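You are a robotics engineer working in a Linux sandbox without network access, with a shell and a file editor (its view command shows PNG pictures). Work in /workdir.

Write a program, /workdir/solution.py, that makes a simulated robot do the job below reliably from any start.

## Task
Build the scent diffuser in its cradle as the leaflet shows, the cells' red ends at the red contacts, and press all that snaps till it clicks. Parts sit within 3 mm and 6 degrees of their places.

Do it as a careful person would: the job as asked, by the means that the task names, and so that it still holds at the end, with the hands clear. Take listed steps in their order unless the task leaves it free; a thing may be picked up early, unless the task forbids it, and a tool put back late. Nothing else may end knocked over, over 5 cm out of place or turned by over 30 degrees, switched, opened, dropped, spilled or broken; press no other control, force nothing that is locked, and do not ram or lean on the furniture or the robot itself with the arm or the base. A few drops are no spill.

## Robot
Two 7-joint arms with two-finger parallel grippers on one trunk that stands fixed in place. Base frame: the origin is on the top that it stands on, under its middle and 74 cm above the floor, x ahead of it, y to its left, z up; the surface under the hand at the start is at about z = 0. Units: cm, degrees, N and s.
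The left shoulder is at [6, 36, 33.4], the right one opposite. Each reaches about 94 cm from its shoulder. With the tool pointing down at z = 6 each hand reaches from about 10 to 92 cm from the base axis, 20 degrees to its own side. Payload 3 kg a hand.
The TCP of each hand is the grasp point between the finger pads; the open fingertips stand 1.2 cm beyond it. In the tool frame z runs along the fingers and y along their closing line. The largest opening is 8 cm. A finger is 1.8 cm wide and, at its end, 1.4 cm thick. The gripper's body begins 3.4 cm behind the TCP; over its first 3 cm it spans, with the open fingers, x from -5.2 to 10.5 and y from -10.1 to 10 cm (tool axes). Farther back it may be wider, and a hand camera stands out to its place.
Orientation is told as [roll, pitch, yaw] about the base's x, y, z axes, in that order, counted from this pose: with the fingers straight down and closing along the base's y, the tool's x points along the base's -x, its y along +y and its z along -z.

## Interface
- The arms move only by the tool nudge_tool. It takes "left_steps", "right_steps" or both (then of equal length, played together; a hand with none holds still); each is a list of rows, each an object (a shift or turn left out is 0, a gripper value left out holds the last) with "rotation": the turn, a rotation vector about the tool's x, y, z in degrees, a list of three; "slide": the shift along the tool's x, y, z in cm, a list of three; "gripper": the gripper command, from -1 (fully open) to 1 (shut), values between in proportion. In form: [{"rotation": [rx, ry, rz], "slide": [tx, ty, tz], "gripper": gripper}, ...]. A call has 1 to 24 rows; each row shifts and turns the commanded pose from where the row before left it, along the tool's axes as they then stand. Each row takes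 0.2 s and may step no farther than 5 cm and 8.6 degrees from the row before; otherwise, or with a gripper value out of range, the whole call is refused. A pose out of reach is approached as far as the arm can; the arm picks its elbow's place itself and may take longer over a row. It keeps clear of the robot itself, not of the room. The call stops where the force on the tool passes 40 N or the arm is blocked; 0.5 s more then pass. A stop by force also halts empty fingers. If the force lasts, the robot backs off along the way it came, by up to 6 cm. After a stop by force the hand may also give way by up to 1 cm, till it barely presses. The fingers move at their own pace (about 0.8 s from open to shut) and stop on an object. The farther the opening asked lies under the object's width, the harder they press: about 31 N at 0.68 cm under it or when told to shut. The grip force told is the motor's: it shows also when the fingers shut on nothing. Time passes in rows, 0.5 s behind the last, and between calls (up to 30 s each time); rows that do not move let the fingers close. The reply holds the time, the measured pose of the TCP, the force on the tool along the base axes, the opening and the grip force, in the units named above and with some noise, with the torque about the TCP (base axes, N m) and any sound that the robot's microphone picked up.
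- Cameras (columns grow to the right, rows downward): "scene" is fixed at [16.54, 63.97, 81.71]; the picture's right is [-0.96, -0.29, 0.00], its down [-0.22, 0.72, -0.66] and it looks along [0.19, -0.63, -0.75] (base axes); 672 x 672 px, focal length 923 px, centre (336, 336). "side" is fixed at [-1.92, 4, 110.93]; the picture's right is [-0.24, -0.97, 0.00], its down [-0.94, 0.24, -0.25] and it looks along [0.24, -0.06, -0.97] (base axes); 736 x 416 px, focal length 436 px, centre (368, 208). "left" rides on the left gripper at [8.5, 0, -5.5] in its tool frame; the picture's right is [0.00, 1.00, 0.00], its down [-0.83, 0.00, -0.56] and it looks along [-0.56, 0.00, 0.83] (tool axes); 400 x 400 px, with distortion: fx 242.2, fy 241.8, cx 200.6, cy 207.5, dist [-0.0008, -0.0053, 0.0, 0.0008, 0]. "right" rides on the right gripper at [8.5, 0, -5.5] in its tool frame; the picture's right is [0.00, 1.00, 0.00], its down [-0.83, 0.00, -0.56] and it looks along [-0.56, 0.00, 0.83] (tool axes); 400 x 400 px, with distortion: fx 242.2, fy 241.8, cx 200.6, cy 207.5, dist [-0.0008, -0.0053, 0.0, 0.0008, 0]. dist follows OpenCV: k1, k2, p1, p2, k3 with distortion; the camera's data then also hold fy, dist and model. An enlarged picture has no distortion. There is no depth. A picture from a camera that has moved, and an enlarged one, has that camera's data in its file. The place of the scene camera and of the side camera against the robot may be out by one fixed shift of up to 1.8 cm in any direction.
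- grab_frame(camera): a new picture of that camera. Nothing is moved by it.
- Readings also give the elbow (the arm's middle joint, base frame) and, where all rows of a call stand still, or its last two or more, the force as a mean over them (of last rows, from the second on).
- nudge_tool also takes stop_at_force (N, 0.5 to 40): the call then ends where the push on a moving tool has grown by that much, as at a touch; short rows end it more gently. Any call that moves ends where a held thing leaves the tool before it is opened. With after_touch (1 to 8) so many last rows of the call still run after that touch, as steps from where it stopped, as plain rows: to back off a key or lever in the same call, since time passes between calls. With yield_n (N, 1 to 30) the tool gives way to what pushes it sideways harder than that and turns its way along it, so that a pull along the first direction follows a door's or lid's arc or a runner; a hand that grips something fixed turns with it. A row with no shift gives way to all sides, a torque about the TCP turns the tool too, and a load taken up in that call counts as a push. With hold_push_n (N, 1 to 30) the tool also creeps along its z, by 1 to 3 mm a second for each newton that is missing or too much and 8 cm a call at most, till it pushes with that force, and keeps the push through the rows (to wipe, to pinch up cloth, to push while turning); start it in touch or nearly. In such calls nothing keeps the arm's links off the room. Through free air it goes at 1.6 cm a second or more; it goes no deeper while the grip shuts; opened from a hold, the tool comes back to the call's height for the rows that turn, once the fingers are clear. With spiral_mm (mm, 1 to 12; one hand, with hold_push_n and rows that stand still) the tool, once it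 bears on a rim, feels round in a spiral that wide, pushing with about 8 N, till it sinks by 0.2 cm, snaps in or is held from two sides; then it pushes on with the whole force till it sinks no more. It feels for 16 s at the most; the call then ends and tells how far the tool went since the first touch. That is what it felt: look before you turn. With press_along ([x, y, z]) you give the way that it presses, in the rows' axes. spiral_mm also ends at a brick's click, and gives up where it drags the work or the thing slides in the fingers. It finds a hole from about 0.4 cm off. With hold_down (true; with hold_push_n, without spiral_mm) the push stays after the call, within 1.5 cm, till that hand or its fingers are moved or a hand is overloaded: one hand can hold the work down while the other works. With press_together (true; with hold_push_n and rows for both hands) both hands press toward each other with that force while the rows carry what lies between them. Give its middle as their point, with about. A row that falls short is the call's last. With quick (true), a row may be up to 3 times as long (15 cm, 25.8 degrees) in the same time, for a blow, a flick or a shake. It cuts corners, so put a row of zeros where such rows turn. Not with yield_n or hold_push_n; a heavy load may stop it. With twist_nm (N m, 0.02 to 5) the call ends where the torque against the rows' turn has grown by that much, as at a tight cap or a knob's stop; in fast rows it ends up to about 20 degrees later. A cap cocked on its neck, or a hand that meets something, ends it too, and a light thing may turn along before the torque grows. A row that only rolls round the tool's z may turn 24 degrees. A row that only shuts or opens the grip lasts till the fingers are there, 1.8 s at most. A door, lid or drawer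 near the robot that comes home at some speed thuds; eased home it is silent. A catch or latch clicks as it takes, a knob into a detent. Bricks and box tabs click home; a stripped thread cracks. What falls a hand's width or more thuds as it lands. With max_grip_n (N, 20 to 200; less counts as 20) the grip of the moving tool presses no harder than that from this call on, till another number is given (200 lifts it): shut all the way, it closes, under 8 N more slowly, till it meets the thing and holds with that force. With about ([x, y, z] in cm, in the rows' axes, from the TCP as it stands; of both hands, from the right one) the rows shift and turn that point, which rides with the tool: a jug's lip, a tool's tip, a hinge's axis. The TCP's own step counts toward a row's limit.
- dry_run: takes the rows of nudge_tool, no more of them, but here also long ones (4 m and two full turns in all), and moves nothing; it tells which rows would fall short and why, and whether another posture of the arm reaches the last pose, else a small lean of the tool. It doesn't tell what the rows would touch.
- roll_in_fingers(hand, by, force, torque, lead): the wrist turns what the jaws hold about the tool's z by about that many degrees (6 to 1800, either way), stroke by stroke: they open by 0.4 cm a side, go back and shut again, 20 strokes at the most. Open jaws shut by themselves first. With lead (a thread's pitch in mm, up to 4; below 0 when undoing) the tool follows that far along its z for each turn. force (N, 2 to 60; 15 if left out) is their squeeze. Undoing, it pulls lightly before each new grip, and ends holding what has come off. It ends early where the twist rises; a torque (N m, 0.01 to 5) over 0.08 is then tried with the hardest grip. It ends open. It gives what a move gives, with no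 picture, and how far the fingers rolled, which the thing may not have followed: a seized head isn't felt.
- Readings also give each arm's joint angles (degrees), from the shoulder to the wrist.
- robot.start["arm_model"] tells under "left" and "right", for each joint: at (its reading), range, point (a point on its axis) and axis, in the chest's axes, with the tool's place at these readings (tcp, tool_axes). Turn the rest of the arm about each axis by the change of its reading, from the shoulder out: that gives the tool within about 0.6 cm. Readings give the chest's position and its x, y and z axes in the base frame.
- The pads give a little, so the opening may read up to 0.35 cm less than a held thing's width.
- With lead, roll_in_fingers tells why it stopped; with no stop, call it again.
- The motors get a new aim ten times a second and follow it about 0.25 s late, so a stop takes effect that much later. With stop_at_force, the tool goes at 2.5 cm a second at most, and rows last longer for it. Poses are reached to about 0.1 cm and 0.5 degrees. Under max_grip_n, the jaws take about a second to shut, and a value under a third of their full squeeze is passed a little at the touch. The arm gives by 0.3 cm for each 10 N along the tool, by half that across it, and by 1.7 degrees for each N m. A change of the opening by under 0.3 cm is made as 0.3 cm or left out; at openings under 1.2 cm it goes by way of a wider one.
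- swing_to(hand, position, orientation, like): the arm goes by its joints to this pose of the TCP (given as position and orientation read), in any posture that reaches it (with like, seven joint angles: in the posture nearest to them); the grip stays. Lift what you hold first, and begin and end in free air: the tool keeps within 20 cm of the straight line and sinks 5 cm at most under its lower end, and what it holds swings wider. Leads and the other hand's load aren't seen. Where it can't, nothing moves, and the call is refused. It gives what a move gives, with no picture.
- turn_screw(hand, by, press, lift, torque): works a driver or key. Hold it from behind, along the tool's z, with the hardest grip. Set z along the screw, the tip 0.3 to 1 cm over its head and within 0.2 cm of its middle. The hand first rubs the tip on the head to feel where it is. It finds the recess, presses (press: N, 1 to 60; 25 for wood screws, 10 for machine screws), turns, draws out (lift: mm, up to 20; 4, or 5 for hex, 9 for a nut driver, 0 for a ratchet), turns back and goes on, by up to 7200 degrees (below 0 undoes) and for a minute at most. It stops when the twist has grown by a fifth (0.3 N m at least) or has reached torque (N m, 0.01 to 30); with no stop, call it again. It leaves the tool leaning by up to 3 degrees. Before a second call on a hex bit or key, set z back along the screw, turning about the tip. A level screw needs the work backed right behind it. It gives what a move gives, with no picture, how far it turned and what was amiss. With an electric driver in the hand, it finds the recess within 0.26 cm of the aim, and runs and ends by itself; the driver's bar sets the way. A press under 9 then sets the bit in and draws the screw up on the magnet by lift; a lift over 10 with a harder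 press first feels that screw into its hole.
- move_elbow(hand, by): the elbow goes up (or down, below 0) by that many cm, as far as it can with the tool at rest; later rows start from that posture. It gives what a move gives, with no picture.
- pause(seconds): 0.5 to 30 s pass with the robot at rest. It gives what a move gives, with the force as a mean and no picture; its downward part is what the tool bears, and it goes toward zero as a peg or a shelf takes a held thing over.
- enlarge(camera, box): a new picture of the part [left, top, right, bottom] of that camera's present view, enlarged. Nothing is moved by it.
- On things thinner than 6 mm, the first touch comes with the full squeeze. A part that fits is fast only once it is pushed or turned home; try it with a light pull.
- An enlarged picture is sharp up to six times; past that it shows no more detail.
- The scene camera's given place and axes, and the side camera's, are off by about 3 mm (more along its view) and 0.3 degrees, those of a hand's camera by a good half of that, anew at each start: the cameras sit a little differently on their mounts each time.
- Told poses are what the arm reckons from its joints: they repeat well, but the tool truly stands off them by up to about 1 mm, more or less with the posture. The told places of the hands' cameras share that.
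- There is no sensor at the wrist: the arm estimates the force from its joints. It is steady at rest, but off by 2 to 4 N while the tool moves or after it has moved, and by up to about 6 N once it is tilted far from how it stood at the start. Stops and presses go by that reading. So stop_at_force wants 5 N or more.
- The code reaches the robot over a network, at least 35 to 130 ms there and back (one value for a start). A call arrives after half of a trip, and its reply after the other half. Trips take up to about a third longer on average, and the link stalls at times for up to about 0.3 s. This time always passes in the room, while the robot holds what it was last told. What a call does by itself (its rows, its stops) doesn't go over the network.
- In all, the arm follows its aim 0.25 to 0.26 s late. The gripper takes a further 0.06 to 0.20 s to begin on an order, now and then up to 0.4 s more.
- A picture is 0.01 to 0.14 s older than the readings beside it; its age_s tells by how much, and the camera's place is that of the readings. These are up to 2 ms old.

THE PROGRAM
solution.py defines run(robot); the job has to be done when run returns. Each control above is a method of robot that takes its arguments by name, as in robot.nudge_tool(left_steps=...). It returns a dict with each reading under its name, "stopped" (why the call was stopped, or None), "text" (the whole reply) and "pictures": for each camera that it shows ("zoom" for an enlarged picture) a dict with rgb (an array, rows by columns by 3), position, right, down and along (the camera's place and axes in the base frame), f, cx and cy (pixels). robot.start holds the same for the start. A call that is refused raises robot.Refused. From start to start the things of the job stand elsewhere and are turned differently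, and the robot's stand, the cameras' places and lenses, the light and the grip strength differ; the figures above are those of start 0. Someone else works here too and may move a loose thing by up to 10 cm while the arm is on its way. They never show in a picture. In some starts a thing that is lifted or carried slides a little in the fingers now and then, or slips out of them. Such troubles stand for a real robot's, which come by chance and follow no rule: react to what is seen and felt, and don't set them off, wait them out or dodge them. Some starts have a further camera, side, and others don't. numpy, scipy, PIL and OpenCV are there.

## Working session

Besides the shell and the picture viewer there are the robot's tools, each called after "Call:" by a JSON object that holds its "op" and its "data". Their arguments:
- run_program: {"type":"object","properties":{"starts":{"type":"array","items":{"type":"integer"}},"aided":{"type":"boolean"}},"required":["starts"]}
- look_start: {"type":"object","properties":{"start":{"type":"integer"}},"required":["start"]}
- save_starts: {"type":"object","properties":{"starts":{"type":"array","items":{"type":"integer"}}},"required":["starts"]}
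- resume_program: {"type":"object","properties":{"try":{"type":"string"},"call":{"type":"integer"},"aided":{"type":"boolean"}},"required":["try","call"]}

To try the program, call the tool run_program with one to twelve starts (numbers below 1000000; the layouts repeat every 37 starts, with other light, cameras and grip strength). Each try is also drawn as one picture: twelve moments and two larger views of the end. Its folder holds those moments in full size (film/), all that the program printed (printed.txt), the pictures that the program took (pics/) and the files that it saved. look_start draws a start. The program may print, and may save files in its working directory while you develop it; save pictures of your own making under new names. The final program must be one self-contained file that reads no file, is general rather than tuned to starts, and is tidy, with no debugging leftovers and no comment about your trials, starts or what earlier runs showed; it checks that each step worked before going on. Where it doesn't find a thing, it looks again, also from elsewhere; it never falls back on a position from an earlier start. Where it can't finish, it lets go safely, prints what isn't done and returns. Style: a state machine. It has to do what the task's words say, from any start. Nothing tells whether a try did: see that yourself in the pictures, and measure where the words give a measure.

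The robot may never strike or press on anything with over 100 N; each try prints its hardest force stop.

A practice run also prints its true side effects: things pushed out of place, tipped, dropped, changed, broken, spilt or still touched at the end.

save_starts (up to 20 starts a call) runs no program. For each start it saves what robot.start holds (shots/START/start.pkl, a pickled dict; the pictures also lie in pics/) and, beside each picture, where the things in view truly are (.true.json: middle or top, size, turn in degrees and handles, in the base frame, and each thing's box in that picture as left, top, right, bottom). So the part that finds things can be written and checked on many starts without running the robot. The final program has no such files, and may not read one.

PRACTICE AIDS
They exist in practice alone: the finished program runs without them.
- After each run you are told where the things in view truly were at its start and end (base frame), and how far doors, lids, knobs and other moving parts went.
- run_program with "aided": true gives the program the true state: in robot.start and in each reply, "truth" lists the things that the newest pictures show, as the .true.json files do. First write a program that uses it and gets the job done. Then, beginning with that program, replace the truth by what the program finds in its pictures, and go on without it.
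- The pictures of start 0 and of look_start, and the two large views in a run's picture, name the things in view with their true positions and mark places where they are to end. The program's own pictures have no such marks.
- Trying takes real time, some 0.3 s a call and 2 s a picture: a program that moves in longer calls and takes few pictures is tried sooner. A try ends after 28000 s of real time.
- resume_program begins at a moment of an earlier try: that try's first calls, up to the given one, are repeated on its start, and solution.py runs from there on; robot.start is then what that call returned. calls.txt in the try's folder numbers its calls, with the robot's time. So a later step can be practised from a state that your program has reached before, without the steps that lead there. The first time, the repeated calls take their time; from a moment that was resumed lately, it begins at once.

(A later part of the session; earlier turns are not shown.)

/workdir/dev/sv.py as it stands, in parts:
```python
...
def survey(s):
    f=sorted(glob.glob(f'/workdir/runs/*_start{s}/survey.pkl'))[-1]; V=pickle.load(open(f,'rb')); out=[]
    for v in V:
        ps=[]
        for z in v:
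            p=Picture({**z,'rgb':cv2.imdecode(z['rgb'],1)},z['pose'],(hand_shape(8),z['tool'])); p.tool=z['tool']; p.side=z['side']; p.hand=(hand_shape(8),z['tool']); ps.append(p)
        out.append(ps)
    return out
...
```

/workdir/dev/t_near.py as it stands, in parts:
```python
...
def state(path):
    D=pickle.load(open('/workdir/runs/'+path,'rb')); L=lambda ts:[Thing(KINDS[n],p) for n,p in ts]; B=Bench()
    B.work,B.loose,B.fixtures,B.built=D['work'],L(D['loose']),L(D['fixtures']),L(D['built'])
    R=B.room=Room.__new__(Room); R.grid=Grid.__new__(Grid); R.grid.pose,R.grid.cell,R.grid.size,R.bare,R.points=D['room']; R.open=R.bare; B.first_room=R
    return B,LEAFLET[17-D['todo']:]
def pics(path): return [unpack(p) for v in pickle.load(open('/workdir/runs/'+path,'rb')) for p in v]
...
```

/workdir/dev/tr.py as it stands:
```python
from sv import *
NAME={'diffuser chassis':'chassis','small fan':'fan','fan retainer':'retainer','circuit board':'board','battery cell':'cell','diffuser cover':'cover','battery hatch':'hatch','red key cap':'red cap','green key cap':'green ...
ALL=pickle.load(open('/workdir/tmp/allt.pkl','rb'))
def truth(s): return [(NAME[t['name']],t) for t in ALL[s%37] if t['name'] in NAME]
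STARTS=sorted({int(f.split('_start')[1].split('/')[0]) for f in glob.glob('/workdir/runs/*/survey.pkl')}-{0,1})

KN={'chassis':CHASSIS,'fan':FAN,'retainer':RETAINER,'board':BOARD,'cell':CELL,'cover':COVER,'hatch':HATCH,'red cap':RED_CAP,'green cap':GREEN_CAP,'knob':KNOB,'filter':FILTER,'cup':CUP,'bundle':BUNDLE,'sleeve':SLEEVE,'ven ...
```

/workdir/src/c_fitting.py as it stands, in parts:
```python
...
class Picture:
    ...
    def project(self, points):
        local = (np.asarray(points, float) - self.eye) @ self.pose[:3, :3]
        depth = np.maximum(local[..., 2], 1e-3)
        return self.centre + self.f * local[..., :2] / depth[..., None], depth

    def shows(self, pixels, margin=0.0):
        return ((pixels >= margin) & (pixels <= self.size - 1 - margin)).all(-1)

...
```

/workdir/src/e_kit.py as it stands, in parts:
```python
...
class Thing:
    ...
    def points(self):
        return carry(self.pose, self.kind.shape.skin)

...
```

```bash
cd /workdir && sed -n '/== step 3/,$p' runs/061_start3022/log.txt | cut -c1-250 | head -120
```

```text
== step 3 fan retainer call 278 t 273 real 390
  plan retainer right cost 2.7 at [18.15 26.37  1.69] yaw 0 lean 30 final True call 278
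    025_retainer_approach_at s0.81 n107 p1 d[-0.13  0.   -0.04 -0.05 -0.02 -0.  ]
     # 298  row 2 (right hand): the held thing left the tool  F[-2.6 -0.7  1.4] w0.0
  !! carry: the part is gone from the fingers call 298 t 296 (array([18.07, 26.34,  3.93]), 0.0, [70.2, 45.1, 3.1, 96.8, 33.7, 53.0, 48.4])
  found 14/14 in 32s retainer(18,26)0.52 cap(49,4)0.50 cap(37,-3)0.48 cap(24,4)0.47 hatch(36,34)0.42 cover(22,-22)0.41 sleeve(41,-11)0.41 bundle(35,-18)0.40 knob(32,23)0.38 cell(41,16)0.37 cell(42,4)0.34 cup(41,-35)0.32 pad(45,-19)0.30 board(42,45)0.
  plan retainer right cost 1.9 at [18.23 26.26  1.69] yaw 0 lean 30 final True call 351
    026_retainer_approach_at s0.84 n107 p1 d[-0.05  0.05 -0.03  0.02 -0.02 -0.  ]
    027_retainer_carry_held s0.77 n85 p1 d[ 0.02  0.02  0.01 -0.04  0.43  0.  ]
  carry cost 2.2 seat [38.9, 23.5, 19.6, 129.5, -9.3, 58.9, 5.8]
    028_retainer_align_held s0.79 n85 p1 d[-0.06  0.03  0.02 -0.04  0.01 -0.  ]
     ~ slid #381 t411.4 (held 8.4s) align [-0.71 -0.02  1.02] -> [-1.55 -4.29  3.54] [31.1 -3.1  3.6] y-42.0 t0 w2.38 tcp[27.76 -0.31  7.4 ]
  !! align: TEST DROP [-0.13 -0.44] 35 call 382 t 413 (array([27.76, -0.31,  7.4 ]), 2.38, [39.2, 25.6, 19.5, 126.5, -9.4, 64.8, 6.1])
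  found 14/14 in 30s cap(49,4)0.50 cap(24,4)0.48 cap(37,-3)0.47 retainer(22,-2)0.47 bundle(34,-18)0.40 hatch(36,34)0.40 cover(22,-22)0.40 sleeve(41,-11)0.39 knob(32,23)0.36 cell(41,16)0.33 cell(42,4)0.32 cup(41,-35)0.32 pad(45,-19)0.28 board(42,46)0.
  plan retainer left cost 0.1 at [21.89 -2.09  1.4 ] yaw -165 lean 0 final True call 434
    029_retainer_approach_at s0.68 n130 p1 d[-0.06 -0.03  0.12  0.02  0.03 -0.  ]
    WAY retainer was 49 t0 now 69 t180 y90 at [21.83 -2.12  0.45] [21.8 -2.1  0.5] y-120.0 t180
    030_retainer_approach_way s0.84 n128 p1 d[ 0.  0.  0.  0.  0. -0.]
  plan retainer left cost 0.6 at [21.44 -1.89  1.55] yaw -30 lean 22 final False call 440
    031_retainer_approach_at s0.82 n135 p1 d[ 0.02 -0.09 -0.03 -0.01  0.02 -0.  ]
    WAY retainer was 70 t180 now 70 t180 y-67 at [21.85 -2.21  0.42] [21.8 -2.1  0.5] y-120.0 t180
    032_retainer_carry_held s0.80 n90 p1 d[-0.04 -0.02 -0.05  0.03 -0.27  0.  ]
  carry cost 15.0 stage [ 7.2  78.57  0.93] [117.1, 33.7, -29.6, 136.8, 131.8, -4.7, -68.6]
     dry 16 row 4, 5, 6, 7, 8, 9, 10, 11, 12, 13, 14, 15, 16 (row 4: joint 5, 6 at its end (1 is at the shoulder); short by 5.4 cm a
     dry 16 row 2, 3, 4, 5, 6, 7, 8, 9, 10, 11, 12, 13, 14, 15, 16 (row 2: joint 5, 6 at its end (1 is at the shoulder); short by 2.
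     dry 16 row 2, 3, 4, 5, 6, 7, 8, 9, 10, 11, 12, 13, 14, 15, 16 (row 2: joint 5, 6 at its end (1 is at the shoulder); short by 2.
     dry 17 row 2, 3, 4, 5, 6, 7, 8, 9, 10, 11, 12, 13, 14, 15, 16, 17 (row 2: joint 6 at its end (1 is at the shoulder); short by 8
     dry 16 row 2, 3, 4, 5, 6, 7, 8, 9, 10, 11, 12, 13, 14, 15, 16 (row 2: joint 6 at its end (1 is at the shoulder); short by 5.9 c
     dry 15 row 2, 3, 4, 5, 6, 7, 8, 9, 10, 11, 12, 13, 14, 15 (row 2: joint 6 at its end (1 is at the shoulder); short by 13.6 cm a
     dry 11 row 6, 7, 8, 9, 10, 11 (row 6: joint 5, 6 at its end (1 is at the shoulder); short by 5.0 cm and 6.0 degrees; another po
     dry 12 row 7, 8, 9, 10, 11, 12 (row 7: joint 5, 6 at its end (1 is at the shoulder); short by 7.1 cm and 8.0 degrees; another p
     dry 12 row 7, 8, 9, 10, 11, 12 (row 7: joint 5, 6 at its end (1 is at the shoulder); short by 10.5 cm and 11.0 degrees; another
     dry 13 row 6, 7, 8, 9, 10, 11, 12, 13 (row 6: joint 5, 6 at its end (1 is at the shoulder); short by 2.4 cm and 3.0 degrees; an
     dry 11 row 5, 6, 7, 8, 9, 10, 11 (row 5: joint 5, 6 at its end (1 is at the shoulder); short by 1.1 cm and 1.0 degrees; another
     dry 11 row 6, 7, 8, 9, 10, 11 (row 6: joint 5, 6 at its end (1 is at the shoulder); short by 9.6 cm and 12.0 degrees; another p
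     dry 10 row 4, 5, 6, 7, 8, 9, 10 (row 4: joint 5, 6 at its end (1 is at the shoulder); short by 12.0 cm and 11.0 degrees; anothe
     dry 12 row 5, 6, 7, 8, 9, 10, 11, 12 (row 5: joint 5, 6 at its end (1 is at the shoulder); short by 3.6 cm and 4.0 degrees; ano
     dry 11 row 5, 6, 7, 8, 9, 10, 11 (row 5: joint 5, 6 at its end (1 is at the shoulder); short by 6.2 cm and 8.0 degrees; another
     dry 11 row 4, 5, 6, 7, 8, 9, 10, 11 (row 4: joint 5, 6 at its end (1 is at the shoulder); short by 11.1 cm and 10.0 degrees; an
     dry 12 row 4, 5, 6, 7, 8, 9, 10, 11, 12 (row 4: joint 5, 6 at its end (1 is at the shoulder); short by 11.7 cm and 11.0 degrees
     dry 12 row 4, 5, 6, 7, 8, 9, 10, 11, 12 (row 4: joint 5, 6 at its end (1 is at the shoulder); short by 3.0 cm and 3.0 degrees; 
     dry 10 row 3, 4, 5, 6, 7, 8, 9, 10 (row 3: joint 5, 6 at its end (1 is at the shoulder); short by 8.6 cm and 8.0 degrees; anoth
     dry 11 row 4, 5, 6, 7, 8, 9, 10, 11 (row 4: joint 5, 6 at its end (1 is at the shoulder); short by 1.0 cm and 2.0 degrees; anot
     dry 11 row 4, 5, 6, 7, 8, 9, 10, 11 (row 4: joint 5, 6 at its end (1 is at the shoulder); short by 1.1 cm and 2.0 degrees; anot
     dry 12 row 4, 5, 6, 7, 8, 9, 10, 11, 12 (row 4: joint 5, 6 at its end (1 is at the shoulder); short by 7.7 cm and 8.0 degrees; 
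     dry 11 row 3, 4, 5, 6, 7, 8, 9, 10, 11 (row 3: joint 5, 6 at its end (1 is at the shoulder); short by 10.4 cm and 10.0 degrees;
     dry 12 row 4, 5, 6, 7, 8, 9, 10, 11, 12 (row 4: joint 5, 6 at its end (1 is at the shoulder); short by 8.3 cm and 9.0 degrees; 
     dry 1 row 1 (row 1: joint 5, 6 at its end (1 is at the shoulder); short by 2.2 cm and 0.0 degrees; another posture of the arm 
     dry 9 row 2, 3, 4, 5, 6, 7, 8, 9 (row 2: joint 5, 6 at its end (1 is at the shoulder); short by 5.5 cm and 5.0 degrees; anothe
     dry 10 row 4, 5, 6, 7, 8, 9, 10 (row 4: joint 5, 6 at its end (1 is at the shoulder); short by 6.6 cm and 8.0 degrees; another 
     dry 11 row 4, 5, 6, 7, 8, 9, 10, 11 (row 4: joint 5, 6 at its end (1 is at the shoulder); short by 5.8 cm and 6.0 degrees; anot
     dry 12 row 5, 6, 7, 8, 9, 10, 11, 12 (row 5: joint 5, 6 at its end (1 is at the shoulder); short by 9.9 cm and 12.0 degrees; an
     dry 11 row 4, 5, 6, 7, 8, 9, 10, 11 (row 4: joint 5, 6 at its end (1 is at the shoulder); short by 1.3 cm and 2.0 degrees; anot
     dry 11 row 2, 4, 5, 6, 7, 8, 9, 10, 11 (row 2: joint 5, 6 at its end (1 is at the shoulder); short by 2.2 cm and 1.0 degrees; a
     dry 1 row 1 (row 1: joint 5, 6 at its end (1 is at the shoulder); short by 2.2 cm and 4.0 degrees; another posture of the arm 
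     dry 1 row 1 (row 1: joint 5, 6 at its end (1 is at the shoulder); short by 1.8 cm and 4.0 degrees; another posture of the arm 
     dry 1 row 1 (row 1: joint 5, 6 at its end (1 is at the shoulder); short by 0.9 cm and 1.0 degrees; another posture of the arm 
     dry 1 row 1 (row 1: joint 5, 6 at its end (1 is at the shoulder); short by 3.4 cm and 6.0 degrees; another posture of the arm 
     dry 1 row 1 (row 1: joint 5, 6 at its end (1 is at the shoulder); short by 3.4 cm and 6.0 degrees; another posture of the arm 
     dry 1 row 1 (row 1: joint 5, 6 at its end (1 is at the shoulder); short by 4.1 cm and 1.0 degrees; another posture of the arm 
     dry 9 row 2, 3, 4, 5, 6, 7, 8, 9 (row 2: joint 5, 6 at its end (1 is at the shoulder); short by 7.5 cm and 7.0 degrees; anothe
     dry 10 row 4, 5, 6, 7, 8, 9, 10 (row 4: joint 5, 6 at its end (1 is at the shoulder); short by 9.9 cm and 12.0 degrees; another
     dry 11 row 2, 4, 5, 6, 7, 8, 9, 10, 11 (row 2: joint 5, 6 at its end (1 is at the shoulder); short by 0.4 cm and 1.0 degrees; a
     dry 12 row 2, 4, 5, 6, 7, 8, 9, 10, 11, 12 (row 2: joint 5, 6 at its end (1 is at the shoulder); short by 0.4 cm and 1.0 degree
     dry 11 row 2, 4, 5, 6, 7, 8, 9, 10, 11 (row 2: joint 5, 6 at its end (1 is at the shoulder); short by 0.4 cm and 1.0 degrees; a
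     dry 11 row 2, 3, 4, 5, 6, 7, 8, 9, 10, 11 (row 2: joint 5, 6 at its end (1 is at the shoulder); short by 3.0 cm and 0.0 degrees
     dry 1 row 1 (row 1: joint 5, 6 at its end (1 is at the shoulder); short by 2.2 cm and 4.0 degrees; another posture of the arm 
     dry 1 row 1 (row 1: joint 5, 6 at its end (1 is at the shoulder); short by 2.3 cm and 4.0 degrees; another posture of the arm 
     dry 1 row 1 (row 1: joint 5, 6 at its end (1 is at the shoulder); short by 0.4 cm and 1.0 degrees; another posture of the arm 
     dry 1 row 1 (row 1: joint 5, 6 at its end (1 is at the shoulder); short by 1.9 cm and 1.0 degrees; another posture of the arm 
     dry 1 row 1 (row 1: joint 5, 6 at its end (1 is at the shoulder); short by 3.2 cm and 5.0 degrees; another posture of the arm 
     dry 1 row 1 (row 1: joint 5, 6 at its end (1 is at the shoulder); short by 2.3 cm and 4.0 degrees; another posture of the arm 
     dry 1 row 1 (row 1: joint 5, 6 at its end (1 is at the shoulder); short by 2.4 cm and 4.0 degrees; another posture of the arm 
     dry 9 row 2, 3, 4, 5, 6, 7, 8, 9 (row 2: joint 5, 6 at its end (1 is at the shoulder); short by 13.1 cm and 12.0 degrees; anot
     dry 10 row 3, 4, 5, 6, 7, 8, 9, 10 (row 3: joint 5, 6 at its end (1 is at the shoulder); short by 4.8 cm and 6.0 degrees; anoth
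     dry 11 row 2, 3, 4, 5, 6, 7, 8, 9, 10, 11 (row 2: joint 5, 6 at its end (1 is at the shoulder); short by 2.4 cm and 1.0 degrees
     dry 10 row 2, 3, 4, 5, 6, 7, 8, 9, 10 (row 2: joint 5, 6 at its end (1 is at the shoulder); short by 4.9 cm and 1.0 degrees; an
     dry 11 row 2, 3, 4, 5, 6, 7, 8, 9, 10, 11 (row 2: joint 5, 6 at its end (1 is at the shoulder); short by 2.4 cm and 1.0 degrees
     dry 12 row 2, 3, 4, 5, 6, 7, 8, 9, 10, 11, 12 (row 2: joint 5, 6 at its end (1 is at the shoulder); short by 4.9 cm and 1.0 deg
     dry 1 row 1 (row 1: joint 5, 6 at its end (1 is at the shoulder); short by 3.4 cm and 7.0 degrees; another posture of the arm 
     dry 1 row 1 (row 1: joint 5, 6 at its end (1 is at the shoulder); short by 4.1 cm and 6.0 degrees; another posture of the arm 
     dry 1 row 1 (row 1: joint 5, 6 at its end (1 is at the shoulder); short by 3.4 cm and 6.0 degrees; another posture of the arm 
     dry 1 row 1 (row 1: joint 5, 6 at its end (1 is at the shoulder); short by 3.4 cm and 1.0 degrees; another posture of the arm 
     dry 1 row 1 (row 1: joint 5, 6 at its end (1 is at the shoulder); short by 4.1 cm and 7.0 degrees; another posture of the arm 
     dry 1 row 1 (row 1: joint 5, 6 at its end (1 is at the shoulder); short by 3.4 cm and 1.0 degrees; another posture of the arm 
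     dry 1 row 1 (row 1: joint 5, 6 at its end (1 is at the shoulder); short by 3.4 cm and 5.0 degrees; another posture of the arm 
     dry 1 row 1 (row 1: joint 5, 6 at its end (1 is at the shoulder); short by 3.1 cm and 5.0 degrees; another posture of the arm 
     dry 1 row 1 (row 1: joint 5, 6 at its end (1 is at the shoulder); short by 2.9 cm and 5.0 degrees; another posture of the arm 
     dry 1 row 1 (row 1: joint 5, 6 at its end (1 is at the shoulder); short by 3.1 cm and 5.0 degrees; another posture of the arm 
     dry 1 row 1 (row 1: joint 5, 6 at its end (1 is at the shoulder); short by 2.2 cm and 0.0 degrees; another posture of the arm 
     dry 1 row 1 (row 1: joint 5, 6 at its end (1 is at the shoulder); short by 3.5 cm and 6.0 degrees; another posture of the arm 
     dry 1 row 1 (row 1: joint 5, 6 at its end (1 is at the shoulder); short by 3.5 cm and 6.0 degrees; another posture of the arm 
     dry 1 row 1 (row 1: joint 5, 6 at its end (1 is at the shoulder); short by 4.2 cm and 6.0 degrees; another posture of the arm 
     dry 1 row 1 (row 1: joint 5, 6 at its end (1 is at the shoulder); short by 2.4 cm and 0.0 degrees; another posture of the arm 
     dry 1 row 1 (row 1: joint 5, 6 at its end (1 is at the shoulder); short by 2.2 cm and 1.0 degrees; another posture of the arm 
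     dry 1 row 1 (row 1: joint 5, 6 at its end (1 is at the shoulder); short by 2.4 cm and 6.0 degrees; another posture of the arm 
     dry 1 row 1 (row 1: joint 5, 6 at its end (1 is at the shoulder); short by 2.5 cm and 6.0 degrees; another posture of the arm 
     dry 1 row 1 (row 1: joint 5, 6 at its end (1 is at the shoulder); short by 4.2 cm and 6.0 degrees; another posture of the arm 
     dry 1 row 1 (row 1: joint 5, 6 at its end (1 is at the shoulder); short by 3.5 cm and 6.0 degrees; another posture of the arm 
     dry 9 row 2, 3, 4, 5, 6, 7, 8, 9 (row 2: joint 5, 6 at its end (1 is at the shoulder); short by 8.7 cm and 8.0 degrees; anothe
     dry 10 row 3, 4, 5, 6, 7, 8, 9, 10 (row 3: joint 5, 6 at its end (1 is at the shoulder); short by 6.2 cm and 8.0 degrees; anoth
     dry 11 row 2, 3, 4, 5, 6, 7, 8, 9, 10, 11 (row 2: joint 5, 6 at its end (1 is at the shoulder); short by 1.4 cm and 0.0 degrees
     dry 12 row 2, 3, 4, 5, 6, 7, 8, 9, 10, 11, 12 (row 2: joint 5, 6 at its end (1 is at the shoulder); short by 1.4 cm and 0.0 deg
     dry 11 row 2, 3, 4, 5, 6, 7, 8, 9, 10, 11 (row 2: joint 5, 6 at its end (1 is at the shoulder); short by 1.4 cm and 0.0 degrees
     dry 10 row 2, 3, 4, 5, 6, 7, 8, 9, 10 (row 2: joint 5, 6 at its end (1 is at the shoulder); short by 6.4 cm and 0.0 degrees; an
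  !! set_down: it found no way there; nothing moved call 574 t 573 (array([36.87, -4.31, 35.43]), 1.1, [-39.7, 20.9, 100.2, 115.7, 159.8, -32.4, -143.6])
    033_retainer_carry_held s0.82 n93 p1 d[-0.   -0.05  0.03 -0.02 -0.    0.  ]
  carry cost 15.2 stage [ 7.2  78.57  0.93] [-39.7, 20.9, 100.2, 115.7, 159.8, -32.4, -143.6]
     dry 13 row 2, 3, 4, 5, 6, 7, 8, 9, 10, 11, 12, 13 (row 2: joint 5, 6 at its end (1 is at the shoulder); short by 10.2 cm and 8.
     dry 13 row 2, 3, 4, 5, 6, 7, 8, 9, 10, 11, 12, 13 (row 2: joint 5, 6 at its end (1 is at the shoulder); short by 10.8 cm and 10
     dry 13 row 2, 3, 4, 5, 6, 7, 8, 9, 10, 11, 12, 13 (row 2: joint 5, 6 at its end (1 is at the shoulder); short by 10.8 cm and 11
     dry 14 row 3, 4, 5, 6, 7, 8, 9, 10, 11, 12, 13, 14 (row 3: joint 5, 6 at its end (1 is at the shoulder); short by 7.4 cm and 9.
     dry 14 row 3, 4, 5, 6, 7, 8, 9, 10, 11, 12, 13, 14 (row 3: joint 5, 6 at its end (1 is at the shoulder); short by 8.5 cm and 7.
     dry 13 row 2, 3, 4, 5, 6, 7, 8, 9, 10, 11, 12, 13 (row 2: joint 5, 6 at its end (1 is at the shoulder); short by 10.3 cm and 8.
     dry 9 row 2, 3, 4, 5, 6, 7, 8, 9 (row 2: joint 5, 6 at its end (1 is at the shoulder); short by 8.7 cm and 8.0 degrees; anothe
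     dry 10 row 3, 4, 5, 6, 7, 8, 9, 10 (row 3: joint 5, 6 at its end (1 is at the shoulder); short by 6.2 cm and 8.0 degrees; anoth
     dry 11 row 2, 3, 4, 5, 6, 7, 8, 9, 10, 11 (row 2: joint 5, 6 at its end (1 is at the shoulder); short by 1.4 cm and 0.0 degrees
     dry 12 row 2, 3, 4, 5, 6, 7, 8, 9, 10, 11, 12 (row 2: joint 5, 6 at its end (1 is at the shoulder); short by 1.4 cm and 0.0 deg
     dry 11 row 2, 3, 4, 5, 6, 7, 8, 9, 10, 11 (row 2: joint 5, 6 at its end (1 is at the shoulder); short by 1.4 cm and 0.0 degrees
     dry 10 row 2, 3, 4, 5, 6, 7, 8, 9, 10 (row 2: joint 5, 6 at its end (1 is at the shoulder); short by 6.4 cm and 0.0 degrees; an
```

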